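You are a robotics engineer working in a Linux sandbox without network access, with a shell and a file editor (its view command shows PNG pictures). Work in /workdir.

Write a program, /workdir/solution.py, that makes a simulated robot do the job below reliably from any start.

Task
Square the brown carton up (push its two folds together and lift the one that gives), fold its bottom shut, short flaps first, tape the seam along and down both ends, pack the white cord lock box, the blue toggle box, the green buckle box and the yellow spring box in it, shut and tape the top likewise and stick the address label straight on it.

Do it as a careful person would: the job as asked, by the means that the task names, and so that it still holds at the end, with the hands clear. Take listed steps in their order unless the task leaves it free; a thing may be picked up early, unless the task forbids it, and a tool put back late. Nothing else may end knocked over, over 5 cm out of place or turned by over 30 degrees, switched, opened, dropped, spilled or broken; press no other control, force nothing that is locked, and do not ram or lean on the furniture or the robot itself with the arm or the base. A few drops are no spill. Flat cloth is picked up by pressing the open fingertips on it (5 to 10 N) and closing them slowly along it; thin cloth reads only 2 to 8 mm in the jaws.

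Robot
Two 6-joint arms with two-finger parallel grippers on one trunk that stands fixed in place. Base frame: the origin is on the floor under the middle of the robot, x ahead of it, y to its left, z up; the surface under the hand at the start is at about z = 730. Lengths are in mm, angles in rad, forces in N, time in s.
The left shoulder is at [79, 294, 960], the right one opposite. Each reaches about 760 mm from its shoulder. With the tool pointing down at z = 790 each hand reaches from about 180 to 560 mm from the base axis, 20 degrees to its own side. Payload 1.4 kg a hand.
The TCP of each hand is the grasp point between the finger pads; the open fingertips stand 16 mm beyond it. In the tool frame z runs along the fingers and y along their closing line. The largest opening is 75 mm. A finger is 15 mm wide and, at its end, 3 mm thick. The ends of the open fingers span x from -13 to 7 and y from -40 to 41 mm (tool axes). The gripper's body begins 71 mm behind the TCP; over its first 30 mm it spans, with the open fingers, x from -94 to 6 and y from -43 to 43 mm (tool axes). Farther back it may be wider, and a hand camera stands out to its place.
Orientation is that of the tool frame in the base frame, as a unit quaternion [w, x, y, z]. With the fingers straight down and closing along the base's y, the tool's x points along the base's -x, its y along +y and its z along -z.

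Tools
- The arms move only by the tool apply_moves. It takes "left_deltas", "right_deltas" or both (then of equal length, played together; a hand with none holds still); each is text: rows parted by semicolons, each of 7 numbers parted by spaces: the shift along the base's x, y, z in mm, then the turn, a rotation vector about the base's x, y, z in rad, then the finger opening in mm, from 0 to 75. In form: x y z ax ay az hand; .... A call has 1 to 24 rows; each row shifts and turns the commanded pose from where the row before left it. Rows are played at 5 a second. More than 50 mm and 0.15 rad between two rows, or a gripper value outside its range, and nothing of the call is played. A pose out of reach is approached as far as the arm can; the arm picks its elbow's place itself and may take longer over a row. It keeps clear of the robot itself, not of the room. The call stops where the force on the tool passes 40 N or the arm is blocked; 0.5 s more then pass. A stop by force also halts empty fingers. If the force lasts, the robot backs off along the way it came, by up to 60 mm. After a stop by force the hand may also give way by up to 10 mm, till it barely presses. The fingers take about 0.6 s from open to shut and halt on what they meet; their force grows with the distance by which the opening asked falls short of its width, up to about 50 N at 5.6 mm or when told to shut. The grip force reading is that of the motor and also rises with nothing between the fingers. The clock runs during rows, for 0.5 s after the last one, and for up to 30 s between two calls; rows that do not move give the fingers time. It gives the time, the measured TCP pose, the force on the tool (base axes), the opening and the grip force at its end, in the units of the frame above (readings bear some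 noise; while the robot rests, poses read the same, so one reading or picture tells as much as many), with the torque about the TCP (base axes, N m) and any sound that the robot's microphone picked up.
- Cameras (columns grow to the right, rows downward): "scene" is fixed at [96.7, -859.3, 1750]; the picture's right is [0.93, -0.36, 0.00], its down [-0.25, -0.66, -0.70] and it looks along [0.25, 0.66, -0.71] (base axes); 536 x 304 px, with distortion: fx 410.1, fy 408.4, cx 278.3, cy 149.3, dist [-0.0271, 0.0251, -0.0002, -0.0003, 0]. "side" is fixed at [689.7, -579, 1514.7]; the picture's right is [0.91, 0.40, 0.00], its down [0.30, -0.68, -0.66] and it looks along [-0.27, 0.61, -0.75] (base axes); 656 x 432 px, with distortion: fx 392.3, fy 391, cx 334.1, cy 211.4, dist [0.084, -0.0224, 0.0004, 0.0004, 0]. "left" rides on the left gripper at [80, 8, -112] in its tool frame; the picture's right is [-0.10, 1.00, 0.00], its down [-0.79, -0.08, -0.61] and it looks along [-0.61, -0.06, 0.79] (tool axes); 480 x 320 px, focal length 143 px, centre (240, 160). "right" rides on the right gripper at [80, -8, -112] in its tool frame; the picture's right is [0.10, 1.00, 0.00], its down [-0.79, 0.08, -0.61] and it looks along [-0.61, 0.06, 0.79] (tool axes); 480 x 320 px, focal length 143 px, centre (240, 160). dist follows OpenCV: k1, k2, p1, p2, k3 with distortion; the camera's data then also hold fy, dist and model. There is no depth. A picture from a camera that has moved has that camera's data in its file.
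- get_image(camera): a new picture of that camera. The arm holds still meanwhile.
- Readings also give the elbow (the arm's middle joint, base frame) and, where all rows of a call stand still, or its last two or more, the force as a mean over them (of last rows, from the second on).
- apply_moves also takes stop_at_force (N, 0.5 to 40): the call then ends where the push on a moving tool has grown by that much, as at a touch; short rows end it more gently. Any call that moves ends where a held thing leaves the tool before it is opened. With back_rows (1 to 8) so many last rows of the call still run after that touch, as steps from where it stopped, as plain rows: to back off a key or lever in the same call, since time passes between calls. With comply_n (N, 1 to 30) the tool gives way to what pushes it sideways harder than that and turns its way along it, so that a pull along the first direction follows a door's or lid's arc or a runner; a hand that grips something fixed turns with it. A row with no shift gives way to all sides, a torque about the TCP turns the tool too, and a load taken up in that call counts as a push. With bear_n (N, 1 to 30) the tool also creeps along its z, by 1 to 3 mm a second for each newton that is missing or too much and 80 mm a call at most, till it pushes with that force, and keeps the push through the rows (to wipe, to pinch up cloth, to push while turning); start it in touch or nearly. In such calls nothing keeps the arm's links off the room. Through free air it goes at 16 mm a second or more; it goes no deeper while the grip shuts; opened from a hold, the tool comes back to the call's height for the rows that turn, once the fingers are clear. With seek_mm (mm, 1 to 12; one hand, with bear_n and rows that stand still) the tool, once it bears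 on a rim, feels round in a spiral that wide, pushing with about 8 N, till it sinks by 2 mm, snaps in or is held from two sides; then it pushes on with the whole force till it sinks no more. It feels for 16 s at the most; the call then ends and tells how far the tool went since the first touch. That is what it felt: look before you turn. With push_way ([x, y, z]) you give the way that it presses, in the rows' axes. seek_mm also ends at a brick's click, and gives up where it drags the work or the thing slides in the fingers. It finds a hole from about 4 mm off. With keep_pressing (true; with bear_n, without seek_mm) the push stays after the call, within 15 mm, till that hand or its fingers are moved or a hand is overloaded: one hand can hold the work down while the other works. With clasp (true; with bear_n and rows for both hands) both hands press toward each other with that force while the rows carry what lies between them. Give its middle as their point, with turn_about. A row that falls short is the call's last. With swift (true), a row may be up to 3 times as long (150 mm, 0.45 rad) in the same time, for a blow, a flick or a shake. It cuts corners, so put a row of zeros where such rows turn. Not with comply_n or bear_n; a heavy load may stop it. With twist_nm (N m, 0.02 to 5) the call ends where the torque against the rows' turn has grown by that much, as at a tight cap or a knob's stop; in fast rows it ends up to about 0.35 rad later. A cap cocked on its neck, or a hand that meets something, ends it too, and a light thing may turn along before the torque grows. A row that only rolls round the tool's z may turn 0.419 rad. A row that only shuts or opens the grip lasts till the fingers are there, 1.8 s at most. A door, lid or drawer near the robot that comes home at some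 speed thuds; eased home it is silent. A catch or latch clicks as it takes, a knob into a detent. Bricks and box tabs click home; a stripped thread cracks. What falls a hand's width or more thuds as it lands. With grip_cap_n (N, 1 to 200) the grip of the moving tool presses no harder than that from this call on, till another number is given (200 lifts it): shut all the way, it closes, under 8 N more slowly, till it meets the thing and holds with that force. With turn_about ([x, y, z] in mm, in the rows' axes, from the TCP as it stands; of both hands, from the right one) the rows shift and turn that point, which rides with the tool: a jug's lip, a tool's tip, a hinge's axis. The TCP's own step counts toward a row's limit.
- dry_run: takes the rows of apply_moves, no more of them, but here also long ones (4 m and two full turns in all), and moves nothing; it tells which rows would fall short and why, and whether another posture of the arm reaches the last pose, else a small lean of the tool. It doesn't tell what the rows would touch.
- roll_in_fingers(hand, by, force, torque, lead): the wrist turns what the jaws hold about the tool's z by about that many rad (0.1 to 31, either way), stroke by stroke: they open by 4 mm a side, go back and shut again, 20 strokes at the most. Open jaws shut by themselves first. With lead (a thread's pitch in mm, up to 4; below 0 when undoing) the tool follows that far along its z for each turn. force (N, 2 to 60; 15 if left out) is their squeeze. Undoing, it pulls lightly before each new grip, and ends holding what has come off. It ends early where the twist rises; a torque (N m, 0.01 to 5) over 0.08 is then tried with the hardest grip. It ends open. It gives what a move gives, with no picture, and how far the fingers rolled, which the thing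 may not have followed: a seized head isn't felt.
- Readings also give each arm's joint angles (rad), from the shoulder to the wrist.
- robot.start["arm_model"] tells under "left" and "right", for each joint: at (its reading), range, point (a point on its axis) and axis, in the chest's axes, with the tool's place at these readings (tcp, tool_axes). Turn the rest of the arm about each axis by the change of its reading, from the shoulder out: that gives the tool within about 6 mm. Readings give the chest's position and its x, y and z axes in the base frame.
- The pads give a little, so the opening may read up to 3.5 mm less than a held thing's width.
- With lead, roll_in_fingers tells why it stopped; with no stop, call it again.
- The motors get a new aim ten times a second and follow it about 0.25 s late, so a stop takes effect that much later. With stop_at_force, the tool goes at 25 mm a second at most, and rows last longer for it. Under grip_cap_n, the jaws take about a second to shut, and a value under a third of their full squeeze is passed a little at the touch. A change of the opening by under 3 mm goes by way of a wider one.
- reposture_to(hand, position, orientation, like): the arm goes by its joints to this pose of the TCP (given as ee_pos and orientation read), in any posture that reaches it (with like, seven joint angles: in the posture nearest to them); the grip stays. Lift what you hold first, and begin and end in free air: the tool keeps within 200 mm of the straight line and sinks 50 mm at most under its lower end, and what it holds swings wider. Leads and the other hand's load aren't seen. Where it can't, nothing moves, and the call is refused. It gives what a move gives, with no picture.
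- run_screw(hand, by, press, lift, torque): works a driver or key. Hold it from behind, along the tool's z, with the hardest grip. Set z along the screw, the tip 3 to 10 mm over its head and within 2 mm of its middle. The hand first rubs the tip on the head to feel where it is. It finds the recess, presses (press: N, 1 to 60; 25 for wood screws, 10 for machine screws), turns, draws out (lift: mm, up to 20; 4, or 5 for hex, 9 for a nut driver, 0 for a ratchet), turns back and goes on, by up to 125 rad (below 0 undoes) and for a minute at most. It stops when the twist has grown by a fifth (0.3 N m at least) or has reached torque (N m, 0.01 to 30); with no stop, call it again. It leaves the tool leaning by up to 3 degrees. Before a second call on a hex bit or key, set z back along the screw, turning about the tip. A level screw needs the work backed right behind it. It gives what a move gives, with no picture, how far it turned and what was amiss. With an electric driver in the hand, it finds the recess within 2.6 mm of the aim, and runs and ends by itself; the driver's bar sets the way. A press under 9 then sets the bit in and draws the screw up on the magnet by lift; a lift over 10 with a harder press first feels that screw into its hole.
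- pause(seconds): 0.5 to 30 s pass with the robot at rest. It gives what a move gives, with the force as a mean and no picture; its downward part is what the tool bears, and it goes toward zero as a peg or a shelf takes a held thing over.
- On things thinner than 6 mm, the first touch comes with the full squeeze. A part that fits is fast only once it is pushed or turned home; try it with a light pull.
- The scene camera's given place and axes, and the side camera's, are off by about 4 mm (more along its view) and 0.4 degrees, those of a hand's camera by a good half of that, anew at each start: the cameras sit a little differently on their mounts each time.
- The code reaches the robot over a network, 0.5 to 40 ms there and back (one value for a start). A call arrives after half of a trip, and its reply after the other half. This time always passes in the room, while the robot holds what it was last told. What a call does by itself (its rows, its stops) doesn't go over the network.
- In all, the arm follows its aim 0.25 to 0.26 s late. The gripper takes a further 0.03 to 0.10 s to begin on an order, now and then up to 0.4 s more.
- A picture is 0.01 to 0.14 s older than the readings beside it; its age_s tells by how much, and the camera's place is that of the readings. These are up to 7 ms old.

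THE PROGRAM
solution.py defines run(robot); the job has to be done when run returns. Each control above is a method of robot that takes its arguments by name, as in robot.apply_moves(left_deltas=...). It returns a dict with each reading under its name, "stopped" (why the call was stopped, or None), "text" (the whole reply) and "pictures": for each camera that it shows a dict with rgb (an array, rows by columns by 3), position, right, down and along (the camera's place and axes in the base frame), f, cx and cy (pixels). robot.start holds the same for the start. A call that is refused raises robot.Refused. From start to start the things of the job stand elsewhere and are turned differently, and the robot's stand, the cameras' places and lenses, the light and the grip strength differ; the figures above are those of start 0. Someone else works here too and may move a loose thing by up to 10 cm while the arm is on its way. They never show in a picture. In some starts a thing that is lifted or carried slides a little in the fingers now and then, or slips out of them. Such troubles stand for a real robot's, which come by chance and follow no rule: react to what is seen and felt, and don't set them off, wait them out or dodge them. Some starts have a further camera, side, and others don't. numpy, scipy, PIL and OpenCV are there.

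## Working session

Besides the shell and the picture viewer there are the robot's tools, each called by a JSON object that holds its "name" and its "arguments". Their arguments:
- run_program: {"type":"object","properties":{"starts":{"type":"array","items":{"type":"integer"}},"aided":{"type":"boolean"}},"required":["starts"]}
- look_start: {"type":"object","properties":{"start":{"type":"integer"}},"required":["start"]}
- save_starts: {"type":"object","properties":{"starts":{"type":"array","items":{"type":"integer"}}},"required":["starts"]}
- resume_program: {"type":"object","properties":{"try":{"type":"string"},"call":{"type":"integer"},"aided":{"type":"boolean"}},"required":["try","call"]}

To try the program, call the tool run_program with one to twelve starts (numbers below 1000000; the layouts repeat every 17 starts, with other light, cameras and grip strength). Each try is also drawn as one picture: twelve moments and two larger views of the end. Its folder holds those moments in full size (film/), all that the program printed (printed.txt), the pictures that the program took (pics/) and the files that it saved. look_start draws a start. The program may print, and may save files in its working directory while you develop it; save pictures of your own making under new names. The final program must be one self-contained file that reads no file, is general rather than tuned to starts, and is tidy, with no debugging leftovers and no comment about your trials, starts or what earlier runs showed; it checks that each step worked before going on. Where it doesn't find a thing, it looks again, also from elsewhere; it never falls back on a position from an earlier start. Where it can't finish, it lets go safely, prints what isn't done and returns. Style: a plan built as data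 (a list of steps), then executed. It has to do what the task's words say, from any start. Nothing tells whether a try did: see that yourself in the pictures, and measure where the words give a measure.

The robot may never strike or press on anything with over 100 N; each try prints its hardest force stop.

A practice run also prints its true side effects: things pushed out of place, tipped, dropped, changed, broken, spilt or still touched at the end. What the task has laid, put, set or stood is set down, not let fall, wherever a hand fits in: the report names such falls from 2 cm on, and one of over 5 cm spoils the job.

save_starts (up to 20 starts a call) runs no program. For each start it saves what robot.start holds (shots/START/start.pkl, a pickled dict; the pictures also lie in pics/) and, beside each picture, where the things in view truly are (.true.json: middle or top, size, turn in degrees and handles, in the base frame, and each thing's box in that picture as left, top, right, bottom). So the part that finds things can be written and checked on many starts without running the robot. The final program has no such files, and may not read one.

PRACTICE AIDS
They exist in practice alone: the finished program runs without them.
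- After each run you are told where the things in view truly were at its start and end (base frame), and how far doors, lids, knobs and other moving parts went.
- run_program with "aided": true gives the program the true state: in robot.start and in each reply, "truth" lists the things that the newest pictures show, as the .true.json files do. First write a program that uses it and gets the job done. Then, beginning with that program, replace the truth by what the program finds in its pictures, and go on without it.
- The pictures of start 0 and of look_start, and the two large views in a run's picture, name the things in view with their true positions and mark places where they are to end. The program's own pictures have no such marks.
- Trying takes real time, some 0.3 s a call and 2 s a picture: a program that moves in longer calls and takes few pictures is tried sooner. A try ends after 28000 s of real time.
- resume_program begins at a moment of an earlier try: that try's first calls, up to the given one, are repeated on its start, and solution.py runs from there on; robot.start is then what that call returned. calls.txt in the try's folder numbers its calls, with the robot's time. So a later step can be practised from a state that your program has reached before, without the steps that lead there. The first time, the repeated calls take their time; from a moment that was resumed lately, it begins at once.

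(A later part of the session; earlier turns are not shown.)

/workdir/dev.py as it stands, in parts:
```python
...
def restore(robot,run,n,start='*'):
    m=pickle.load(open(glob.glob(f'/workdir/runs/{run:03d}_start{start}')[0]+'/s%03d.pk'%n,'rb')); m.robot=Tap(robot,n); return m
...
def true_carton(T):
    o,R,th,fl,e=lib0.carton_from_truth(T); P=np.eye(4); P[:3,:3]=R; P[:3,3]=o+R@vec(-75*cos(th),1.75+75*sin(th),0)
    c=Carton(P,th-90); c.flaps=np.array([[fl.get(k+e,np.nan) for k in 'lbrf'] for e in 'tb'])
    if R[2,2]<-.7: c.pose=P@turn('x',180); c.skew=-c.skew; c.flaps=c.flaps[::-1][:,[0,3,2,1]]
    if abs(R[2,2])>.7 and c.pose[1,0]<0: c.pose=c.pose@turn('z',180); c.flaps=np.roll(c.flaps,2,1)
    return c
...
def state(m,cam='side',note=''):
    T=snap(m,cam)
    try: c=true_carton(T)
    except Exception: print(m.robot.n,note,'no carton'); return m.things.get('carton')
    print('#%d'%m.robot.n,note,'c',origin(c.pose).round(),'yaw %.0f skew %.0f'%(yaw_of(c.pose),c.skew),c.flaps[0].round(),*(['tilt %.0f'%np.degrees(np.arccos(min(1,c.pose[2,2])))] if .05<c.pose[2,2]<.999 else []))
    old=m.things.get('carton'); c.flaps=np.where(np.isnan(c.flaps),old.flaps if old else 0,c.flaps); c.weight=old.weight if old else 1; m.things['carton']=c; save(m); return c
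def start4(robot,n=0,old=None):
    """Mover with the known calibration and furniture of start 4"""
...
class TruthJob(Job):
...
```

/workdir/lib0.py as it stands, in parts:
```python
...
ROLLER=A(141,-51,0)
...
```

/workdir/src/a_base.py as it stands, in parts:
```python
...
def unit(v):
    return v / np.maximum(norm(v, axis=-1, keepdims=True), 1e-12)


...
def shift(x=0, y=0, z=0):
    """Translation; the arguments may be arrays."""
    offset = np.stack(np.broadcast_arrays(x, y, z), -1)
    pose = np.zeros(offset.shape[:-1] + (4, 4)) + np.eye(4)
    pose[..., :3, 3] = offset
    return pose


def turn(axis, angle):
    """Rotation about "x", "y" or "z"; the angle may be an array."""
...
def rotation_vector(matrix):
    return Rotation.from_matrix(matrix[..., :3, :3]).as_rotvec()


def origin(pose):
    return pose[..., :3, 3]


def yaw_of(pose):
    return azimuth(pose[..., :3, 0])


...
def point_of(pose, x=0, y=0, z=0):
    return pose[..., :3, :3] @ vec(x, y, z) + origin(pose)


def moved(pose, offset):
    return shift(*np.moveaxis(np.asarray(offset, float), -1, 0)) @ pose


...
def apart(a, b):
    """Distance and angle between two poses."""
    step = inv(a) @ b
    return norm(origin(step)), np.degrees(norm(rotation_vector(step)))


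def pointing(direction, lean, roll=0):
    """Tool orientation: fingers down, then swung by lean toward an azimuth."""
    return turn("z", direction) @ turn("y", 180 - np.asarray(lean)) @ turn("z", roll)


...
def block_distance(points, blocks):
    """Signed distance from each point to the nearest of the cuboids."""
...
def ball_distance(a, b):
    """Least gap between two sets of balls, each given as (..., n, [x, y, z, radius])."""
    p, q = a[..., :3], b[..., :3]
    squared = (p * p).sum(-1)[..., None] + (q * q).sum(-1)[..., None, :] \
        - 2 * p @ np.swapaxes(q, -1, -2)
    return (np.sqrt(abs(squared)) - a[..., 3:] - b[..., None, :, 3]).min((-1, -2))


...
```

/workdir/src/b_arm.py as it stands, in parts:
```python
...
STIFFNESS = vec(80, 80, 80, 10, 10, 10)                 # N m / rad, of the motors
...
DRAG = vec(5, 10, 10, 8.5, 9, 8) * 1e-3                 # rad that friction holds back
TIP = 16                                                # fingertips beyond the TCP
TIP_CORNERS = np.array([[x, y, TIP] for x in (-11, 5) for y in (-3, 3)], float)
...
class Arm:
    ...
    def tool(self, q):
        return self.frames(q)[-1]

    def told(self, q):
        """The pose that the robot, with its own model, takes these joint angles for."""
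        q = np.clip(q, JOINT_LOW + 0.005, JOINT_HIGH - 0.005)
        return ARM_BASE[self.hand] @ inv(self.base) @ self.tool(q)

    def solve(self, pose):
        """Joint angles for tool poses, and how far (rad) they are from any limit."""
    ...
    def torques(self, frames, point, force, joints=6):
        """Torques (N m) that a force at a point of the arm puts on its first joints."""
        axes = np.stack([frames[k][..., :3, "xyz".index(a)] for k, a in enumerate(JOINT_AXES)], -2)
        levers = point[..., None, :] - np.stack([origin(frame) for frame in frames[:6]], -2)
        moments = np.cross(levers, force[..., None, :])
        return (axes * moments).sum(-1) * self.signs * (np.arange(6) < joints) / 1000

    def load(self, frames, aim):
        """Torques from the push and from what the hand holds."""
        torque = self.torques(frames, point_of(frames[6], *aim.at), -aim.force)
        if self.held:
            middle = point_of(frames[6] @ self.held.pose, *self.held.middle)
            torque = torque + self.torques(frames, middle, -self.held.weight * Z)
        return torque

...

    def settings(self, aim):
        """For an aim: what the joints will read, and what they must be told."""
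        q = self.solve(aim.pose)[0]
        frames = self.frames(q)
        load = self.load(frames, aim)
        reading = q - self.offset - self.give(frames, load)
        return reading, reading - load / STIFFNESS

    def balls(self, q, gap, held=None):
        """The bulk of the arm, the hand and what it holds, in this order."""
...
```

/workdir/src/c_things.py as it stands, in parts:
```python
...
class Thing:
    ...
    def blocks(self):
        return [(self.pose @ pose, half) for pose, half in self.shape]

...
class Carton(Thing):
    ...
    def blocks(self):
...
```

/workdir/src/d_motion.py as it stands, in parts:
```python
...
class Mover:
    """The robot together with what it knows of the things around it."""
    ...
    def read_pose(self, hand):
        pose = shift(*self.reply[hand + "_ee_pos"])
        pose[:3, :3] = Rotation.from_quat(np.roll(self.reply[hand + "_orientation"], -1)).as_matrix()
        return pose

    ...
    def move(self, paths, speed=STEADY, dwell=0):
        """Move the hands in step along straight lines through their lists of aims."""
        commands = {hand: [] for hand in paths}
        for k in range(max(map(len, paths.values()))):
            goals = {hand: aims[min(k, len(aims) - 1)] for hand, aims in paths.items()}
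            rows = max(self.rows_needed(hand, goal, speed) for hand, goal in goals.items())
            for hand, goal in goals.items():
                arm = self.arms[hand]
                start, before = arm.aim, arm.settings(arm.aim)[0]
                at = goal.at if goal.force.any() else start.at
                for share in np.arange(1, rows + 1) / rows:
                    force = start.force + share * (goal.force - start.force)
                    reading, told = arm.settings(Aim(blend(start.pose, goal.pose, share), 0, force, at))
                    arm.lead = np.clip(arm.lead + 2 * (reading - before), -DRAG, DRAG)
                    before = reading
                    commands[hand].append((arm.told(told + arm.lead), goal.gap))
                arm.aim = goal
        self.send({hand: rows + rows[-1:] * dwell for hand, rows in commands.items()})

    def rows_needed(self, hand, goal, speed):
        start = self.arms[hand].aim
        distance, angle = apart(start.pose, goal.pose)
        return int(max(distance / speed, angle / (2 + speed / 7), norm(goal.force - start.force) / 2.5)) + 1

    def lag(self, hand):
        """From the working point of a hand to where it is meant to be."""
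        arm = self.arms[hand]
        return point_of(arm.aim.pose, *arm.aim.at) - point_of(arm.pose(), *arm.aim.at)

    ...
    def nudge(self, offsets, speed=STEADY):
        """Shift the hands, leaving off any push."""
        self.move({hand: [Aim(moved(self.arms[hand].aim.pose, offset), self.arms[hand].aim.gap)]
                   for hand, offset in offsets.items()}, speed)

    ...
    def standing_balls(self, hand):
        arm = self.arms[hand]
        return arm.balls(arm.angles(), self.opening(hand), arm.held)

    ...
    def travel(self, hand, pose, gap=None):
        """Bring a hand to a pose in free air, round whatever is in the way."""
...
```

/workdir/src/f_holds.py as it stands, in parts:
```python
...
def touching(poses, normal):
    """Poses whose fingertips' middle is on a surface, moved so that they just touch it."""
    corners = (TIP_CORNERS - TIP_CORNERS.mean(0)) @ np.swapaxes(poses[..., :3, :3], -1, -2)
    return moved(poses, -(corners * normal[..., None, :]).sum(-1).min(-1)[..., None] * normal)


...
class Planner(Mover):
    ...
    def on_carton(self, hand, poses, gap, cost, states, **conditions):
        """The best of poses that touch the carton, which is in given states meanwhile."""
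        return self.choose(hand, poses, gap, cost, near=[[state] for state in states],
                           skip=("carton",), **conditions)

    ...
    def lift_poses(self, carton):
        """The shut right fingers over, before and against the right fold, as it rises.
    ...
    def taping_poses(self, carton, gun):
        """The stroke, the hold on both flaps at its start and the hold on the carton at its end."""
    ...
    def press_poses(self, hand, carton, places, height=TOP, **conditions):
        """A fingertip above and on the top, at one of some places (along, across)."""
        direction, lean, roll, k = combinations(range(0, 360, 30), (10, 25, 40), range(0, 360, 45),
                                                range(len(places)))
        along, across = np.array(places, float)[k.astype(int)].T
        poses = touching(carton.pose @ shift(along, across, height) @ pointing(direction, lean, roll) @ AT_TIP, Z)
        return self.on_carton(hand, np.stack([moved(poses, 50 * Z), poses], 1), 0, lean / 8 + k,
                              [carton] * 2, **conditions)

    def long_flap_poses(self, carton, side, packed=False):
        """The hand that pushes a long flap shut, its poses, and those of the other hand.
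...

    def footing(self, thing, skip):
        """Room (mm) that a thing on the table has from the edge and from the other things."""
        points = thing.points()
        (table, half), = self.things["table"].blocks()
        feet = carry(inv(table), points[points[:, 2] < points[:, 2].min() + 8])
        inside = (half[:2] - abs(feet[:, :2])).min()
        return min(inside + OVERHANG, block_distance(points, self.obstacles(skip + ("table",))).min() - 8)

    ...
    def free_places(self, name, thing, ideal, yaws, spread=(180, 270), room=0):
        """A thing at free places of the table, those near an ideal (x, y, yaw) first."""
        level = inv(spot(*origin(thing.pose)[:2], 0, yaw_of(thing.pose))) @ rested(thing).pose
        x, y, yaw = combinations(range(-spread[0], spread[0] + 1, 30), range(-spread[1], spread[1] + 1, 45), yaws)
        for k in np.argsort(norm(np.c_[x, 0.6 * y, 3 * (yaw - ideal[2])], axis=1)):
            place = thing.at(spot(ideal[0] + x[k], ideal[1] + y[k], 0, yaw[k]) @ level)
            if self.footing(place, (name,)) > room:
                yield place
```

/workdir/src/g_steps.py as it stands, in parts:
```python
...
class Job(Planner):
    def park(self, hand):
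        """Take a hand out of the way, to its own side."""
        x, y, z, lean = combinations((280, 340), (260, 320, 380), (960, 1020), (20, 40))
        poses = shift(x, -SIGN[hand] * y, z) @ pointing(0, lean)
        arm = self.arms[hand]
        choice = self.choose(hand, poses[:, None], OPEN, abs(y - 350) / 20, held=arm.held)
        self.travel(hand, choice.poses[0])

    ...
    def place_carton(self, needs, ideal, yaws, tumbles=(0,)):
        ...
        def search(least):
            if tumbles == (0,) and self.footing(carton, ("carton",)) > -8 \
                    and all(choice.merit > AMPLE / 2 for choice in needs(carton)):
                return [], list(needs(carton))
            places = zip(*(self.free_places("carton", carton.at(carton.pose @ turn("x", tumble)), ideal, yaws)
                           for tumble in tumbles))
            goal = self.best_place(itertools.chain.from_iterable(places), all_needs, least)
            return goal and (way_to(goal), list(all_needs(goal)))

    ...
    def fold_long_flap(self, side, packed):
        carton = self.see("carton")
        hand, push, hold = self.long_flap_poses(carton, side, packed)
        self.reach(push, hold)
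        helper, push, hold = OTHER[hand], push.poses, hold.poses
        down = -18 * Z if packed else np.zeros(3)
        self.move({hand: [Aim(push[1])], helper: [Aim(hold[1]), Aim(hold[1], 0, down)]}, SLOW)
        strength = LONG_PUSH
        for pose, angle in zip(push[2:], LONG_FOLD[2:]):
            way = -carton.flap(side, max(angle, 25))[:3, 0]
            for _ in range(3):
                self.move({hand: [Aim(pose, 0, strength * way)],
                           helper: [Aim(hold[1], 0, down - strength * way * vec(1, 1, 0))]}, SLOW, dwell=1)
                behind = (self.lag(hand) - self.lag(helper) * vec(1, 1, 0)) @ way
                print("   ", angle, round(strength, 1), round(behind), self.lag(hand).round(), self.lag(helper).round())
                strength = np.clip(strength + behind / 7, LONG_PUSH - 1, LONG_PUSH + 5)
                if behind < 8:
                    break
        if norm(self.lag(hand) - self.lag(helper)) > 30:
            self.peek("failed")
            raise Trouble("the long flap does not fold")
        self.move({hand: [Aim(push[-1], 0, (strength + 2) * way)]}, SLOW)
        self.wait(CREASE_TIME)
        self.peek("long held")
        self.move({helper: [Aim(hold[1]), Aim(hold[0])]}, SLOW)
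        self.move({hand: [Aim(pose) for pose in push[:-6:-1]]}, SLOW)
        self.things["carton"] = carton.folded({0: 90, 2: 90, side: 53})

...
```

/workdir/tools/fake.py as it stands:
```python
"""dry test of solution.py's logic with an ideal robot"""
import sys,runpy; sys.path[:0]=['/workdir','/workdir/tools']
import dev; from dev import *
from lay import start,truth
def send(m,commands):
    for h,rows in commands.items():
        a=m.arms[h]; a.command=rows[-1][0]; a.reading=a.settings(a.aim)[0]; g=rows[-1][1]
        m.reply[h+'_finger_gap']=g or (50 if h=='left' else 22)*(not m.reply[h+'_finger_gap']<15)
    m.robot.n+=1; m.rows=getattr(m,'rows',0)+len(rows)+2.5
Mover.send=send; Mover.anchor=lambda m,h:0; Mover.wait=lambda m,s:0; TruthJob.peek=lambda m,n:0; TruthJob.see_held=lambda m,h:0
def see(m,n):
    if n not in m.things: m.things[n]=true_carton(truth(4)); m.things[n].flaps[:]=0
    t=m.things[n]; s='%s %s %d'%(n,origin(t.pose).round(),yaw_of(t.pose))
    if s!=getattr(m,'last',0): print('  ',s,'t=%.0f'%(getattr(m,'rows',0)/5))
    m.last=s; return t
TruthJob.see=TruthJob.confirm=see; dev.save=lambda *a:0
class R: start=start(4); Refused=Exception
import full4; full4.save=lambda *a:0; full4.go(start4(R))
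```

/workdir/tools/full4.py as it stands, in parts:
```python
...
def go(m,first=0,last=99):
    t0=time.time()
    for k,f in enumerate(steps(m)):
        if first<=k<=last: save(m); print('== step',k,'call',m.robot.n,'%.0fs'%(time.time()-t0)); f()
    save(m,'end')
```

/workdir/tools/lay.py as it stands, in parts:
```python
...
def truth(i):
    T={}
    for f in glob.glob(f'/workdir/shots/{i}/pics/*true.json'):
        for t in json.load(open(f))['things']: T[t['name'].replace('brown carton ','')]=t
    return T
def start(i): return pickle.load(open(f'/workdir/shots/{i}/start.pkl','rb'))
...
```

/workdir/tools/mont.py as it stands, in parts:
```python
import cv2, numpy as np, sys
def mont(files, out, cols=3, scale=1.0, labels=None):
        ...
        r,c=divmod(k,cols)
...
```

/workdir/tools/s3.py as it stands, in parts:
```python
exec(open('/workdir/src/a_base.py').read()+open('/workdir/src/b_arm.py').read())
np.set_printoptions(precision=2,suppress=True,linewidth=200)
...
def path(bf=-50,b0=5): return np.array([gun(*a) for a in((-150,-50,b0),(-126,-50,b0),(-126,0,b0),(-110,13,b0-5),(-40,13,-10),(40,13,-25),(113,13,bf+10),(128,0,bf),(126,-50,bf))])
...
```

```bash
cd /workdir; grep -v "^==" runs/068_start4/printed.txt | sed -n 3,50p | uniq -f1 | cut -c1-150; python tools/pv.py 68 4 380 190 430,60,810 $(grep " in L" runs/068_start4/printed.txt | cut -d' ' -f1 | tr -d '#')
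```

```text
#144  c [399. -50. 851.] yaw 100 skew 3 [100.  -0. 100.  53.]
    15 7 -14 [-9. -1.  3.] [5. 0. 6.]
    30 6.0 -5 [-1.  1.  2.] [4. 0. 6.]
    45 6.0 4 [10.  3.  2.] [ 3. -0.  6.]
    60 6.5 2 [12.  2.  3.] [ 3. -0.  6.]
    75 6.9 1 [11.  2.  2.] [ 3. -1.  6.]
    90 6.9 0 [12.  2.  0.] [ 1. -0.  6.]
#159 long held L[-1.  0. -6.][-0.  1. -0.] R[-11.  -2.  -3.][-1.  0.  9.] c [396. -51. 851.] yaw 101 skew 3 [100.  91. 100.  53.]
#169  c [403. -49. 851.] yaw 101 skew 3 [100.  53. 100.  53.]
#185 gun [ 476. -457.  759.] 0 0
#208 gun [ 360. -476.  759.] 75 0
#225  c [441. -25. 851.] yaw 141 skew 3 [100.  53.  nan  53.]
#234  c [444. -27. 851.] yaw 140 skew 3 [100.  91.  99.  90.]
in hand (np.float64(4.620938478870996), np.float64(2.1104800473693364))
#245 tacked L[-3.  3. -7.][ 0.  1. 25.] R[-2.  3. -1.][ 1. -0.  2.] c [444. -27. 851.] yaw 140 skew 3 [100.  91.  99.  91.]
    roller [-32.  -1.  12.] swing 4 axis [ 1. 57. -0.]
#253 stroke L[-1. -4. -3.][ 0. -2. 20.] R[2. 3. 4.][-4.  3. -3.] c [444. -27. 851.] yaw 140 skew 3 [100.  90.  99.  91.]
    roller [127.  -5.  -4.] swing 45 axis [ 1. 57. -3.]
#255 stroke L[-1. -4. -3.][ 0. -1. 20.] R[ 1. -1. -3.][-3.  4. -3.] c [444. -27. 851.] yaw 140 skew 3 [100.  90.  99.  91.]
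    roller [127.   0. -52.] swing 47 axis [ 2. 57. -2.]
  !! 256 heard: snap
#257 stroke L[-1. -4. -3.][ 0.  0. 22.] R[-2.  4. -2.][-3.  4. -5.] c [444. -27. 851.] yaw 140 skew 3 [100.  90.  99.  91.]
    roller [129.  -2. -50.] swing 33 axis [ 2. 57. -2.]
#259 stroke L[-1. -4. -3.][ 0.  0. 22.] R[ 4. -0.  2.][-0. -0. -5.] c [444. -27. 851.] yaw 140 skew 3 [100.  90.  99.  91.]
    roller [146.  -3. -32.] swing 37 axis [ 2. 57. -2.]
#276  c [444. -28. 851.] yaw 140 skew 3 [100.  90.  99.  90.]
#297  c [428. -28. 851.] yaw 90 skew 3 [100.  90.  99.  90.]
#315  c [425. -21. 809.] yaw 90 skew -3 [ 1.  1. -0.  1.]
#322  c [424. -21. 808.] yaw 90 skew -3 [ 1. nan -0.  1.]
#333  c [416. 106. 794.] yaw 91 skew -3 [1. 1. 0. 1.] tilt 14
#335 white cord lock box [525. 378. 748.] -31 0
#352 in L[ 1. -3.  4.][-1. -1.  1.] R[-1. -1. -1.][1. 1. 1.] c [418. 105. 795.] yaw 91 skew -3 [1. 1. 0. 1.] tilt 12
#362  c [416. 106. 794.] yaw 91 skew -3 [1. 1. 0. 1.] tilt 14
#364 blue toggle box [325. 371. 748.] 72 0
#381 in L[ 0. -0.  9.][-1.  2.  5.] R[2. 1. 2.][-1.  0.  2.] c [428.  98. 795.] yaw 92 skew -3 [ 1.  4.  0. nan] tilt 9
#391  c [430.  97. 795.] yaw 92 skew -3 [1. 1. 0. 1.] tilt 10
#393 green buckle box [420. 308. 748.] 0 None
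#397 green buckle box [420. 308. 748.] 0 0
#408 in L[ 2. -3.  3.][ 0. -0. -0.] R[-2. -0. -1.][ 1.  0. -0.] c [430.  97. 795.] yaw 92 skew -3 [1. 1. 0. 1.] tilt 10
#418  c [430.  97. 795.] yaw 92 skew -3 [1. 1. 0. 1.] tilt 10
#420 yellow spring box [543. 232. 748.] -2 0
```

View /workdir/v/m.png

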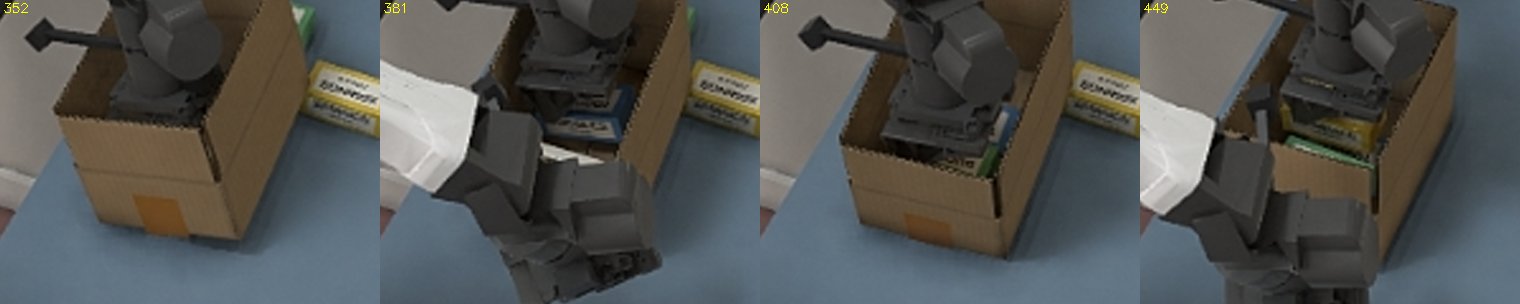

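```bash
cd /workdir; cat > tools/s11.py <<'EOF'
import sys; sys.path[:0]=['/workdir','/workdir/tools']
from dev import *
def off(m,h,P,F,at=vec(0,0,16)):
    a=m.arms[h]; r,t=a.settings(Aim(P,0,F,at)); print(h,F,'joint',np.round(t-r,2).tolist(),'tool',np.round(apart(a.tool(r),a.tool(t)),1),'lean',np.degrees(np.arccos(-P[2,2])).round())
L=lambda r,n:pickle.load(open(f'runs/{r:03d}_start4/s{n:03d}.pk','rb'))
m=L(68,473); c=m.things['carton']; h,p,b=m.long_flap_poses(c,FAR,True); print(p.merit,b.merit); off(m,'right',b.poses[1],-18*Z)
m=L(68,225); c=m.things['carton']; s,st,pin=m.taping_poses(c,m.arms['right'].held); off(m,'left',st.poses[1],-24*Z); off(m,'left',pin.poses[1],-20*Z)
off(m,'right',s.poses[4],-6*Z,point_of(m.arms['right'].held.pose,*ROLLER))
m=L(64,41); c=m.things['carton']; off(m,'right',m.lift_poses(c).poses[5],28*Y)
EOF
python tools/s11.py; cp runs/068_start4/film.png v/f.png; python -c "
import cv2; a=cv2.imread('v/f.png'); print(a.shape); cv2.imwrite('v/m.png',a[-int(a.shape[0]*.45):])"
```

```text
25.053162336349487 21.680213809013367
right [ -0.  -0. -18.] joint [0.0, 0.1, 0.07, 0.23, 0.13, -0.05] tool [126.9  23.8] lean 40.0
left [ -0.  -0. -24.] joint [0.0, 0.12, 0.1, 0.22, -0.0, -0.0] tool [121.9  25.1] lean 30.0
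left [ -0.  -0. -20.] joint [0.0, 0.1, 0.06, 0.04, 0.3, 0.0] tool [104.3  20.8] lean 40.0
right [-0. -0. -6.] joint [0.0, 0.01, 0.01, 0.02, -0.0, -0.02] tool [11.2  1.7] lean 90.0
right [ 0. 28.  0.] joint [0.14, -0.02, -0.04, -0.18, -0.49, 0.12] tool [156.4  33.6] lean 22.0
(1000, 1280, 3)
```

View /workdir/v/m.png

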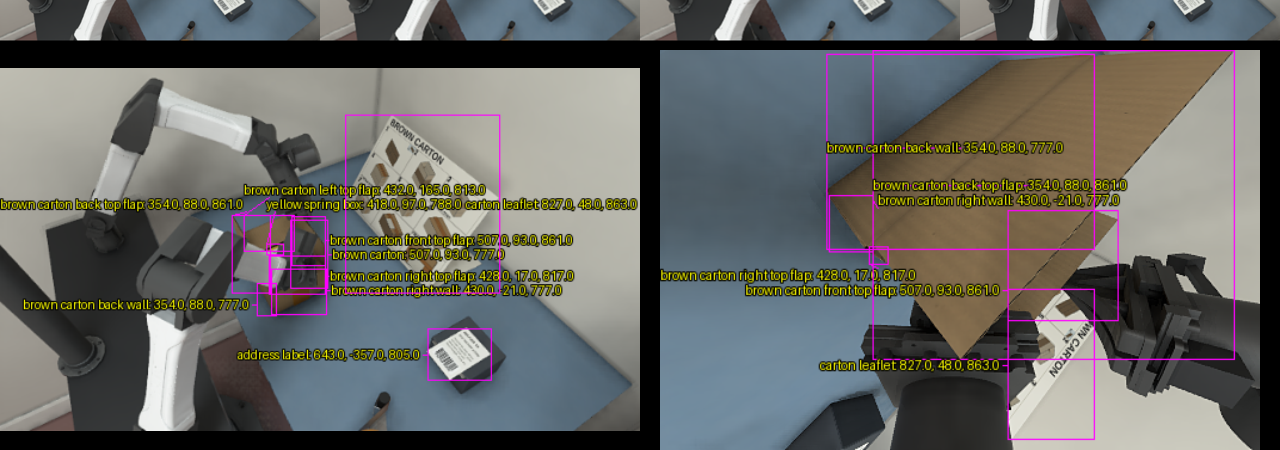

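```bash
cd /workdir; cat > solution.py <<'EOF'
import sys; sys.path.insert(0,'/workdir')
from dev import *
def run(robot):
    m=start4(robot); state(m); m.park('left'); h='right'; a=m.arms[h]
    P=touching(shift(450,30,739)@pointing(55,42,0)@AT_TIP,Z)
    for steps in ((6,12,16,20,24,28),(14,),(17,),(20,),(24,),(12,24)):
        m.travel(h,moved(P,30*Z),0); m.move({h:[Aim(P)]},SLOW)
        try:
            for F in steps: m.move({h:[Aim(P,0,-F*Z)]},SLOW); print(F,np.round(apart(a.command,m.read_pose(h))),m.reply['right_wrist_force'][2],end='; ')
            m.move({h:[Aim(P)]},SLOW)
        except Trouble: print(F,'blocked',m.reply['right_wrist_force'])
        print(); m.nudge({h:30*Z})
EOF
```

```text
(no output)
```

{"name": "run_program", "arguments": {"starts": [4], "aided": true}}

```text
start 4: the program ran to its end; ended at 46 s after 35 calls; force stops 0; side effects: none; picture: runs/069_start4/film.png
truly, at the start (base frame, mm): white cord lock box middle [525.0, 378.0, 748.0], turned 149.0 degrees; brown carton inside top [408.0, 23.0, 808.0], turned -90.0 degrees; blue toggle box middle [325.0, 371.0, 748.0], turned -108.0 degrees; green buckle box middle [616.0, 167.0, 748.0], turned -173.0 degrees; yellow spring box middle [493.0, 209.0, 748.0], turned 143.0 degrees; address label middle [643.0, -357.0, 805.0], turned -90.0 degrees; brown carton back bottom flap middle [364.0, -127.0, 741.0], turned to 0.0 degrees (shut 90.0, open 0.0); brown carton left bottom flap middle [368.0, 58.0, 738.0], turned to 0.0 degrees (shut 90.0, open 0.0); brown carton front bottom flap middle [364.0, 23.0, 732.0], turned to 0.0 degrees (shut 90.0, open 0.0); brown carton right bottom flap middle [368.0, -162.0, 734.0], turned to -0.0 degrees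 (shut 90.0, open 0.0); brown carton left wall middle [448.0, 58.0, 738.0], turned to 2.0 degrees (shut 90.0, open 0.0); brown carton back wall middle [448.0, -127.0, 741.0], turned to 178.0 degrees (shut 90.0, open 0.0); brown carton right wall middle [448.0, -162.0, 734.0], turned to 2.0 degrees (shut 90.0, open 0.0); brown carton left top flap middle [528.0, 58.0, 738.0], turned to 0.0 degrees (shut 90.0, open 0.0); brown carton front top flap middle [532.0, 23.0, 732.0], turned to 0.0 degrees (shut 90.0, open 0.0); brown carton back top flap middle [532.0, -127.0, 741.0], turned to 0.0 degrees (shut 90.0, open 0.0)
truly, at the end (base frame, mm): white cord lock box middle [525.0, 378.0, 748.0], turned 149.0 degrees; brown carton inside top [409.0, 24.0, 808.0], turned -90.0 degrees; blue toggle box middle [325.0, 371.0, 748.0], turned -108.0 degrees; green buckle box middle [616.0, 167.0, 748.0], turned -173.0 degrees; yellow spring box middle [493.0, 209.0, 748.0], turned 143.0 degrees; address label middle [643.0, -357.0, 805.0], turned -90.0 degrees; brown carton left wall middle [449.0, 59.0, 738.0], turned to 2.0 degrees (shut 90.0, open 0.0); brown carton front bottom flap middle [365.0, 24.0, 732.0], turned to 0.1 degrees (shut 90.0, open 0.0); brown carton left bottom flap middle [369.0, 59.0, 738.0], turned to 0.0 degrees (shut 90.0, open 0.0); brown carton front top flap middle [533.0, 24.0, 732.0], turned to 0.0 degrees (shut 90.0, open 0.0); brown carton left top flap middle [529.0, 59.0, 738.0], turned to 0.0 degrees (shut 90.0, open 0.0); brown carton back wall middle [449.0, -126.0, 741.0], turned to 178.0 degrees (shut 90.0, open 0.0); brown carton back bottom flap middle [365.0, -126.0, 741.0], turned to 0.0 degrees (shut 90.0, open 0.0); brown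 carton back top flap middle [533.0, -126.0, 741.0], turned to 0.0 degrees (shut 90.0, open 0.0); brown carton right wall middle [449.0, -161.0, 734.0], turned to 2.0 degrees (shut 90.0, open 0.0); brown carton right bottom flap middle [369.0, -161.0, 734.0], turned to -0.0 degrees (shut 90.0, open 0.0)
truly, parts that move: brown carton back bottom flap turns from 90 (shut) to 0 (open) degrees: 0 at the start, 0 to 0 on the way, 0 at the end; brown carton left bottom flap turns from 90 (shut) to 0 (open) degrees: 0 at the start, 0 to 0 on the way, 0 at the end; brown carton front bottom flap turns from 90 (shut) to 0 (open) degrees: 0 at the start, 0 to 0.1 on the way, 0.1 at the end; brown carton right bottom flap turns from 90 (shut) to 0 (open) degrees: -0 at the start, -0 to -0 on the way, -0 at the end; brown carton left wall turns from 90 (shut) to 0 (open) degrees: 2 at the start, 2 to 2 on the way, 2 at the end; brown carton back wall turns from 90 (shut) to 0 (open) degrees: 178 at the start, 178 to 178 on the way, 178 at the end; brown carton right wall turns from 90 (shut) to 0 (open) degrees: 2 at the start, 2 to 2 on the way, 2 at the end; brown carton left top flap turns from 90 (shut) to 0 (open) degrees: 0 at the start, 0 to 0 on the way, 0 at the end
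#1  c [448. -52. 736.] yaw 90 skew -88 [ 0.  0. nan  0.]
6 [60. 10.] 6.6;   !! 8 stopped in row 3 (right hand): the arm was blocked (hand on something outside); the commanded pose is now the measured one
12 blocked [0.3, -0.2, -0.7]

  !! 13 stopped in row 6 (right hand): the arm was blocked (hand on something outside); the commanded pose is now the measured one
14 blocked [0.0, 0.1, 0.4]

  !! 18 stopped in row 7 (right hand): the arm was blocked (hand on something outside); the commanded pose is now the measured one
17 blocked [-0.1, 1.1, -1.0]

  !! 23 stopped in row 9 (right hand): the arm was blocked (hand on something outside); the commanded pose is now the measured one
20 blocked [0.7, -0.4, 3.3]

  !! 28 stopped in row 10 (right hand): the arm was blocked (hand on something outside); the commanded pose is now the measured one
24 blocked [-1.2, 0.0, 4.1]

12 [104.  18.] 14.0;   !! 34 stopped in row 5 (right hand): the arm was blocked (hand on something outside); the commanded pose is now the measured one
24 blocked [-1.0, -0.9, 3.2]
```

```bash
cd /workdir; sed -i 's/for steps in .*/for steps,d in (((6,12,16,20,24,28),2),((20,),1),((24,),3)):/; s/-F\*Z)\]},SLOW)/-F*Z)]},SLOW,dwell=d)/; s/            m.move({h:\[Aim(P)\]},SLOW)/            m.wait(1); m.nudge({"left":10*Z}); m.move({h:[Aim(P)]},SLOW)/' solution.py; cat solution.py | tail -8
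```

```text
    P=touching(shift(450,30,739)@pointing(55,42,0)@AT_TIP,Z)
    for steps,d in (((6,12,16,20,24,28),2),((20,),1),((24,),3)):
        m.travel(h,moved(P,30*Z),0); m.move({h:[Aim(P)]},SLOW)
        try:
            for F in steps: m.move({h:[Aim(P,0,-F*Z)]},SLOW,dwell=d); print(F,np.round(apart(a.command,m.read_pose(h))),m.reply['right_wrist_force'][2],end='; ')
            m.wait(1); m.nudge({"left":10*Z}); m.move({h:[Aim(P)]},SLOW)
        except Trouble: print(F,'blocked',m.reply['right_wrist_force'])
        print(); m.nudge({h:30*Z})
```

{"name": "run_program", "arguments": {"starts": [4], "aided": true}}

```text
start 4: the program ran to its end; ended at 28 s after 19 calls; force stops 0; side effects: none; picture: runs/070_start4/film.png
truly, at the start (base frame, mm): white cord lock box middle [525.0, 378.0, 748.0], turned 149.0 degrees; brown carton inside top [408.0, 23.0, 808.0], turned -90.0 degrees; blue toggle box middle [325.0, 371.0, 748.0], turned -108.0 degrees; green buckle box middle [616.0, 167.0, 748.0], turned -173.0 degrees; yellow spring box middle [493.0, 209.0, 748.0], turned 143.0 degrees; address label middle [643.0, -357.0, 805.0], turned -90.0 degrees; brown carton back bottom flap middle [364.0, -127.0, 741.0], turned to 0.0 degrees (shut 90.0, open 0.0); brown carton left bottom flap middle [368.0, 58.0, 738.0], turned to 0.0 degrees (shut 90.0, open 0.0); brown carton front bottom flap middle [364.0, 23.0, 732.0], turned to 0.0 degrees (shut 90.0, open 0.0); brown carton right bottom flap middle [368.0, -162.0, 734.0], turned to -0.0 degrees (shut 90.0, open 0.0); brown carton left wall middle [448.0, 58.0, 738.0], turned to 2.0 degrees (shut 90.0, open 0.0); brown carton back wall middle [448.0, -127.0, 741.0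], turned to 178.0 degrees (shut 90.0, open 0.0); brown carton right wall middle [448.0, -162.0, 734.0], turned to 2.0 degrees (shut 90.0, open 0.0); brown carton left top flap middle [528.0, 58.0, 738.0], turned to 0.0 degrees (shut 90.0, open 0.0); brown carton front top flap middle [532.0, 23.0, 732.0], turned to 0.0 degrees (shut 90.0, open 0.0); brown carton back top flap middle [532.0, -127.0, 741.0], turned to 0.0 degrees (shut 90.0, open 0.0)
truly, at the end (base frame, mm): white cord lock box middle [525.0, 378.0, 748.0], turned 149.0 degrees; brown carton inside top [409.0, 23.0, 808.0], turned -90.0 degrees; blue toggle box middle [325.0, 371.0, 748.0], turned -108.0 degrees; green buckle box middle [616.0, 167.0, 748.0], turned -173.0 degrees; yellow spring box middle [493.0, 209.0, 748.0], turned 143.0 degrees; address label middle [643.0, -357.0, 805.0], turned -90.0 degrees; brown carton left wall middle [448.0, 58.0, 738.0], turned to 2.0 degrees (shut 90.0, open 0.0); brown carton front bottom flap middle [364.0, 23.0, 732.0], turned to 0.0 degrees (shut 90.0, open 0.0); brown carton left bottom flap middle [368.0, 58.0, 738.0], turned to 0.0 degrees (shut 90.0, open 0.0); brown carton front top flap middle [532.0, 23.0, 732.0], turned to 0.0 degrees (shut 90.0, open 0.0); brown carton left top flap middle [528.0, 58.0, 738.0], turned to 0.0 degrees (shut 90.0, open 0.0); brown carton back wall middle [448.0, -127.0, 741.0], turned to 178.0 degrees (shut 90.0, open 0.0); brown carton back bottom flap middle [364.0, -127.0, 741.0], turned to 0.0 degrees (shut 90.0, open 0.0); brown carton back top flap middle [532.0, -127.0, 741.0], turned to 0.0 degrees (shut 90.0, open 0.0); brown carton right wall middle [448.0, -162.0, 734.0], turned to 2.0 degrees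 (shut 90.0, open 0.0); brown carton right bottom flap middle [368.0, -162.0, 734.0], turned to -0.0 degrees (shut 90.0, open 0.0)
truly, parts that move: brown carton back bottom flap turns from 90 (shut) to 0 (open) degrees: 0 at the start, 0 to 0 on the way, 0 at the end; brown carton left bottom flap turns from 90 (shut) to 0 (open) degrees: 0 at the start, 0 to 0 on the way, 0 at the end; brown carton front bottom flap turns from 90 (shut) to 0 (open) degrees: 0 at the start, 0 to 0 on the way, 0 at the end; brown carton right bottom flap turns from 90 (shut) to 0 (open) degrees: -0 at the start, -0 to -0 on the way, -0 at the end; brown carton left wall turns from 90 (shut) to 0 (open) degrees: 2 at the start, 2 to 2 on the way, 2 at the end; brown carton back wall turns from 90 (shut) to 0 (open) degrees: 178 at the start, 178 to 178 on the way, 178 at the end; brown carton right wall turns from 90 (shut) to 0 (open) degrees: 2 at the start, 2 to 2 on the way, 2 at the end; brown carton left top flap turns from 90 (shut) to 0 (open) degrees: 0 at the start, 0 to 0 on the way, 0 at the end
#1  c [448. -52. 736.] yaw 90 skew -88 [ 0.  0. nan  0.]
6 [59. 10.] 7.4;   !! 8 stopped in row 5 (right hand): the arm was blocked (hand on something outside); the commanded pose is now the measured one
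12 blocked [0.5, -0.3, -0.1]

  !! 13 stopped in row 10 (right hand): the arm was blocked (hand on something outside); the commanded pose is now the measured one
20 blocked [0.1, 0.2, 2.5]

  !! 18 stopped in row 13 (right hand): the arm was blocked (hand on something outside); the commanded pose is now the measured one
24 blocked [-0.9, -0.7, 4.1]
```

```bash
cd /workdir; cat > tools/s11.py <<'EOF'
import sys; sys.path[:0]=['/workdir','/workdir/tools']
from dev import *
def off(n,m,h,P,F,at=vec(0,0,16)):
    a=m.arms[h]; r,t=a.settings(Aim(P,0,F,at)); A,B=a.told(r),a.told(t); print(n,h,F,'dq',np.round(t-r,2).tolist(),'q',np.round(t,2).tolist(),origin(B)-origin(A),np.degrees(rotation_vector(B@inv(A))),origin(B))
L=lambda r,n:pickle.load(open(f'runs/{r:03d}_start4/s{n:03d}.pk','rb'))
m=L(68,473); c=m.things['carton']; h,p,b=m.long_flap_poses(c,FAR,True);off('BLOCK',m,'right',b.poses[1],-18*Z)
off('EDGE',m,'right',touching(shift(450,30,739)@pointing(55,42,0)@AT_TIP,Z),-12*Z)
m=L(68,225); c=m.things['carton']; s,st,pin=m.taping_poses(c,m.arms['right'].held); off('ok',m,'left',st.poses[1],-24*Z); off('ok',m,'left',pin.poses[1],-20*Z)
m=L(64,41); c=m.things['carton']; off('ok',m,'right',m.lift_poses(c).poses[5],28*Y)
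EOF
python tools/s11.py; grep -l blocked runs/*/printed.txt; grep -h -B2 blocked runs/02[0-9]*/printed.txt runs/04*/printed.txt runs/05*/printed.txt| cut -c1-200 | head -20
```

```text
BLOCK right [ -0.  -0. -18.] dq [0.0, 0.1, 0.07, 0.23, 0.13, -0.05] q [0.56, 0.65, 2.06, 0.26, 1.4, 1.19] [-69.3 -66.9 -82.6] [-18.8  14.6  -0. ] [328.9 -52.  740.9]
EDGE right [ -0.  -0. -12.] dq [0.0, 0.07, 0.05, 0.16, 0.03, 0.0] q [0.63, 0.87, 1.87, 0.04, 1.36, -0.19] [-57.3 -46.2 -56.4] [-10.5  12.2  -0.7] [382.6 -33.  691.1]
ok left [ -0.  -0. -24.] dq [0.0, 0.12, 0.1, 0.22, -0.0, -0.0] q [0.71, 0.41, 1.9, 0.76, 1.55, 0.03] [-74.   61.8 -74.6] [16.2 19.2 -0.2] [299.9  87.4 838.7]
ok left [ -0.  -0. -20.] dq [0.0, 0.1, 0.06, 0.04, 0.3, 0.0] q [0.25, 0.7, 1.63, 0.93, 1.18, 1.69] [-27.9  43.4 -90.6] [19.5  7.2 -0.5] [409.6 104.2 824.8]
ok right [ 0. 28.  0.] dq [0.14, -0.02, -0.04, -0.18, -0.49, 0.12] q [0.39, 0.64, 1.85, 0.17, 1.28, 0.43] [  5.2 152.1  36. ] [31.5 -2.8 11.4] [447.1 -68.8 794.7]
runs/004_start15/printed.txt
runs/021_start4/printed.txt
runs/023_start4/printed.txt
runs/061_start4/printed.txt
runs/068_start4/printed.txt
runs/069_start4/printed.txt
runs/070_start4/printed.txt
25 0 40 0 [-1.2, 0.6, -2.7] [524.  54. 771.] [-0.79 -0.61  0.04] -1 [] [448.0, 58.0, 738.0]
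  !! stops so far: 1
  !! stopped in row 20 (right hand): the arm was blocked; the commanded pose is now the measured one
27 0 0 0 [0.0, -0.3, 0.2] [537.  65. 751.] [-0.8 -0.6  0. ] -1 [] [448.0, 58.0, 738.0]
  !! stops so far: 2
  !! stopped in row 14 (right hand): the arm was blocked; the commanded pose is now the measured one
--
  !! the left forearm leant on something, up to 14 N
  !! stops so far: 1
  !! stopped in row 5 (left hand): the arm was blocked (forearm on something outside); the commanded pose is now the measured one
```

```bash
cd /workdir; python - <<'EOF'
p='src/b_arm.py'; s=open(p).read()
s=s.replace('''    def settings(self, aim):''','''    def hardest(self, poses, way, at=TIP * Z):
        """The hardest push in a direction at which the robot does not yet report a blocked arm."""
        q = self.solve(poses)[0]
        frames = self.frames(q)
        yielded = self.tool(q + self.torques(frames, point_of(frames[6], *at), way) / STIFFNESS)
        return SLACK / np.maximum(norm(origin(yielded - frames[6]), axis=-1) - SLACK_PER_NEWTON, 0.5)

    def settings(self, aim):''')
s=s.replace('''TIP = 16 ''','''SLACK, SLACK_PER_NEWTON = 22, 4.8                       # mm that the tool may trail its command
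TIP = 16 ''')
open(p,'w').write(s)
p='src/d_motion.py'; s=open(p).read()
s=s.replace("goals = {hand: aims[min(k, len(aims) - 1)] for","goals = {hand: self.bearable(hand, aims[min(k, len(aims) - 1)]) for")
s=s.replace('''    def rows_needed''','''    def bearable(self, hand, aim):
        way = unit(aim.force)
        return aim._replace(force=way * min(norm(aim.force), self.arms[hand].hardest(aim.pose, way, aim.at)))

    def rows_needed''')
open(p,'w').write(s)
p='src/f_holds.py'; s=open(p).read()
s=s.replace('''        return self.on_carton(hand, np.stack([moved(poses, 50 * Z), poses], 1), 0, lean / 8 + k,
''','''        cost = k + np.maximum(20 - self.arms[hand].hardest(poses, -Z), 0)
        return self.on_carton(hand, np.stack([moved(poses, 50 * Z), poses], 1), 0, cost,
''')
open(p,'w').write(s)
p='src/g_steps.py'; s=open(p).read()
s=s.replace("down = -18 * Z if packed","down = -15 * Z if packed")
s=s.replace('''                print("   ", angle, round(strength, 1), round(behind), self.lag(hand).round(), self.lag(helper).round())\n''','')
s=s.replace('''turn("x", tumble)), ideal, yaws)
''','''turn("x", tumble)), ideal, yaws,
                                            room=14 if tumble else 4)
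''')
open(p,'w').write(s)
p='src/f_holds.py'; s=open(p).read()
s=s.replace('''    def footing(self, thing, skip):
        """Room (mm) that a thing on the table has from the edge and from the other things."""''','''    def footing(self, thing, skip, room=0):
        """What a thing on the table has to spare (mm) from the edge and, beyond some room, from the others."""''')
s=s.replace('''("table",))).min() - 8)''','''("table",))).min() - 8 - room)''').replace("if self.footing(place, (name,)) > room:","if self.footing(place, (name,), room) > 0:")
open(p,'w').write(s)
open('solution.py','w').write('''import sys; sys.path.insert(0,'/workdir')
from dev import *
from full4 import go
def run(robot):
    go(restore(robot,68,465),19)
''')
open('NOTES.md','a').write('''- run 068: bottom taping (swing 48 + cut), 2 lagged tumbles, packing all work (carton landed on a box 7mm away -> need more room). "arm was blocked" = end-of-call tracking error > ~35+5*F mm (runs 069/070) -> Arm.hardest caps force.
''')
EOF
sed -i 's/< 14:$/< 22:/' src/g_steps.py; python tools/fake.py 2>&1 | grep -v "^==\|^    " | tail -2
```

```text
  File "/workdir/src/d_motion.py", line 186, in route
core.Trouble: no free way for the right arm
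```

{"name": "resume_program", "arguments": {"try": "068_start4", "call": 465, "aided": true}}

```text
start 4: the program crashed; ended at 813 s after 8 calls; force stops 0; side effects: none; picture: runs/071_start4/film.png
truly, at the start (base frame, mm): white cord lock box middle [525.0, 378.0, 748.0], turned 149.0 degrees; brown carton inside top [408.0, 23.0, 808.0], turned -90.0 degrees; blue toggle box middle [325.0, 371.0, 748.0], turned -108.0 degrees; green buckle box middle [616.0, 167.0, 748.0], turned -173.0 degrees; yellow spring box middle [493.0, 209.0, 748.0], turned 143.0 degrees; address label middle [643.0, -357.0, 805.0], turned -90.0 degrees; brown carton back bottom flap middle [364.0, -127.0, 741.0], turned to 0.0 degrees (shut 90.0, open 0.0); brown carton left bottom flap middle [368.0, 58.0, 738.0], turned to 0.0 degrees (shut 90.0, open 0.0); brown carton front bottom flap middle [364.0, 23.0, 732.0], turned to 0.0 degrees (shut 90.0, open 0.0); brown carton right bottom flap middle [368.0, -162.0, 734.0], turned to -0.0 degrees (shut 90.0, open 0.0); brown carton left wall middle [448.0, 58.0, 738.0], turned to 2.0 degrees (shut 90.0, open 0.0); brown carton back wall middle [448.0, -127.0, 741.0], turned to 178.0 degrees (shut 90.0, open 0.0); brown carton right wall middle [448.0, -162.0, 734.0], turned to 2.0 degrees (shut 90.0, open 0.0); brown carton left top flap middle [528.0, 58.0, 738.0], turned to 0.0 degrees (shut 90.0, open 0.0); brown carton front top flap middle [532.0, 23.0, 732.0], turned to 0.0 degrees (shut 90.0, open 0.0); brown carton back top flap middle [532.0, -127.0, 741.0], turned to 0.0 degrees (shut 90.0, open 0.0)
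truly, at the end (base frame, mm): brown carton middle [489.0, 97.0, 777.0], turned -89.0 degrees; white cord lock box middle [412.0, 40.0, 755.0], turned -176.0 degrees; green buckle box middle [435.0, 28.0, 791.0], turned -176.0 degrees; yellow spring box middle [419.0, 94.0, 789.0], turned -178.0 degrees; address label middle [643.0, -357.0, 805.0], turned -90.0 degrees; brown carton right top flap middle [413.0, 13.0, 840.0], turned to 57.3 degrees (shut 90.0, open 0.0); brown carton front top flap middle [490.0, 97.0, 861.0], turned to -0.6 degrees (shut 90.0, open 0.0); brown carton right wall middle [415.0, -20.0, 777.0], turned to 87.4 degrees (shut 90.0, open 0.0); brown carton back top flap middle [336.0, 87.0, 861.0], turned to 0.1 degrees (shut 90.0, open 0.0); brown carton left top flap middle [413.0, 167.0, 812.0], turned to 100.2 degrees (shut 90.0, open 0.0); brown carton right bottom flap middle [413.0, 19.0, 736.0], turned to 89.9 degrees (shut 90.0, open 0.0); brown carton back wall middle [336.0, 87.0, 777.0], turned to 92.6 degrees (shut 90.0, open 0.0); brown carton front bottom flap middle [451.0, 96.0, 732.0], turned to 90.2 degrees (shut 90.0, open 0.0); brown carton left bottom flap middle [413.0, 166.0, 736.0], turned to 89.9 degrees (shut 90.0, open 0.0); brown carton back bottom flap middle [374.0, 88.0, 732.0], turned to 90.2 degrees (shut 90.0, open 0.0); carton leaflet middle [827.0, 48.0, 863.0], turned -90.0 degrees
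truly, parts that move: brown carton back bottom flap turns from 90 (shut) to 0 (open) degrees: 0 at the start, 0 to 90.6 on the way, 90.2 at the end; brown carton left bottom flap turns from 90 (shut) to 0 (open) degrees: 0 at the start, 0 to 99.9 on the way, 89.9 at the end; brown carton front bottom flap turns from 90 (shut) to 0 (open) degrees: 0 at the start, -0.3 to 90.6 on the way, 90.2 at the end; brown carton right bottom flap turns from 90 (shut) to 0 (open) degrees: -0 at the start, -0 to 99.5 on the way, 89.9 at the end; brown carton left wall turns from 90 (shut) to 0 (open) degrees: 2 at the start, 2 to 87.4 on the way, 87.4 at the end; brown carton back wall turns from 90 (shut) to 0 (open) degrees: 178 at the start, 92.6 to 178 on the way, 92.6 at the end; brown carton right wall turns from 90 (shut) to 0 (open) degrees: 2 at the start, 2 to 87.4 on the way, 87.4 at the end; brown carton left top flap turns from 90 (shut) to 0 (open) degrees: 0 at the start, 0 to 164.5 on the way, 100.2 at the end
== step 19 call 465 0s
#473  c [413.  92. 777.] yaw 91 skew -3 [100.   0.  57.  -1.]
Traceback (most recent call last):
  File "solution.py", line 5, in run
    go(restore(robot,68,465),19)
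    ~~^^^^^^^^^^^^^^^^^^^^^^^^^^
  File "/workdir/tools/full4.py", line 30, in go
    if first<=k<=last: save(m); print('== step',k,'call',m.robot.n,'%.0fs'%(time.time()-t0)); f()
                                                                                              ~^^
  File "/workdir/tools/full4.py", line 23, in <lambda>
    lambda:m.fold_short_flaps(True),lambda:m.fold_long_flap(FAR,True),lambda:m.fold_long_flap(NEAR,False),
                                           ~~~~~~~~~~~~~~~~^^^^^^^^^^
  File "/workdir/src/g_steps.py", line 272, in fold_long_flap
    self.reach(push, hold)
    ~~~~~~~~~~^^^^^^^^^^^^
  File "/workdir/src/g_steps.py", line 35, in reach
    self.travel(choice.hand, choice.poses[0], None if self.arms[choice.hand].held else choice.gap)
    ~~~~~~~~~~~^^^^^^^^^^^^^^^^^^^^^^^^^^^^^^^^^^^^^^^^^^^^^^^^^^^^^^^^^^^^^^^^^^^^^^^^^^^^^^^^^^^
  File "/workdir/src/d_motion.py", line 207, in travel
    corners = self.route(hand, arm.solve(arm.aim.pose)[0], goal, width)
  File "/workdir/src/d_motion.py", line 186, in route
    raise Trouble(f"no free way for the {hand} arm")
core.Trouble: no free way for the left arm
```

```bash
cd /workdir; cat > tools/fake.py <<'EOF'
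"""dry test of the job's logic with an ideal robot"""
import sys,runpy; sys.path[:0]=['/workdir','/workdir/tools']
import dev; from dev import *
from lay import start,truth
def send(m,commands):
    for h,rows in commands.items():
        a=m.arms[h]; a.command=rows[-1][0]; a.reading=a.settings(a.aim)[0]; g=rows[-1][1]
        m.reply[h+'_finger_gap']=g or (50 if h=='left' else 22)*(not m.reply[h+'_finger_gap']<15)
    m.robot.n+=1; m.rows=getattr(m,'rows',0)+len(rows)+2.5
Mover.send=send; Mover.anchor=lambda m,h:0; Mover.wait=lambda m,s:0; TruthJob.peek=lambda m,n:0; TruthJob.see_held=lambda m,h:0
def see(m,n):
    if n not in m.things: m.things[n]=true_carton(truth(4)); m.things[n].flaps[:]=0
    t=m.things[n]; s='%s %s %d'%(n,origin(t.pose).round(),yaw_of(t.pose))
    if s!=getattr(m,'last',0): print('  ',s,'t=%.0f'%(getattr(m,'rows',0)/5))
    m.last=s; return t
TruthJob.see=TruthJob.confirm=see; dev.save=lambda *a:0
class R: start=start(4); Refused=Exception
route=Mover.route
def why(m,hand,a,b,gap):
    try: return route(m,hand,a,b,gap)
    except Trouble:
        arm=m.arms[hand]
        for q in (a,b):
            B=arm.balls(q,gap,arm.held); print('ROUTE',hand,gap,q.round(2).tolist(),origin(arm.tool(q)),'other %.0f'%ball_distance(B,m.standing_balls(OTHER[hand])),{n:int(d) for n,t in m.things.items() if (d:=(block_distance(B[:,:3],t.blocks())-B[:,3]).min())<25})
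        raise
Mover.route=why
import full4; full4.save=lambda *a:0
if __name__=='__main__':
    if sys.argv[1:]: full4.go(restore(R,int(sys.argv[1]),int(sys.argv[2])),int(sys.argv[3]))
    else: full4.go(start4(R))
EOF
python tools/fake.py 2>&1 | grep -B3 ROUTE; python tools/fake.py 71 473 19 2>&1 | grep -B3 ROUTE
```

```text
   gun [ 360. -480.  759.] 75 t=576
== step 23 call 237 16s
   carton [470.  50. 777.] 132 t=592
ROUTE right 22.0 [1.3, 0.7, 1.82, -0.92, 2.14, -0.63] [311.5 231.7 964.5] other -19 {'carton': 18}
ROUTE right 22.0 [-0.75, 0.7, 1.58, 0.89, 1.59, 1.08] [ 362.4 -536.6  815. ] other 528 {'room': 16}
== step 19 call 473 0s
   carton [413.  92. 777.] 91 t=0
ROUTE left 75 [0.2, 0.33, 1.6, 1.01, 0.72, -1.27] [423.  127.6 973. ] other 170 {}
ROUTE left 75 [0.42, 0.75, 1.2, 0.99, 1.41, -1.65] [528.8 108.4 883.6] other 82 {'carton': -9}
```

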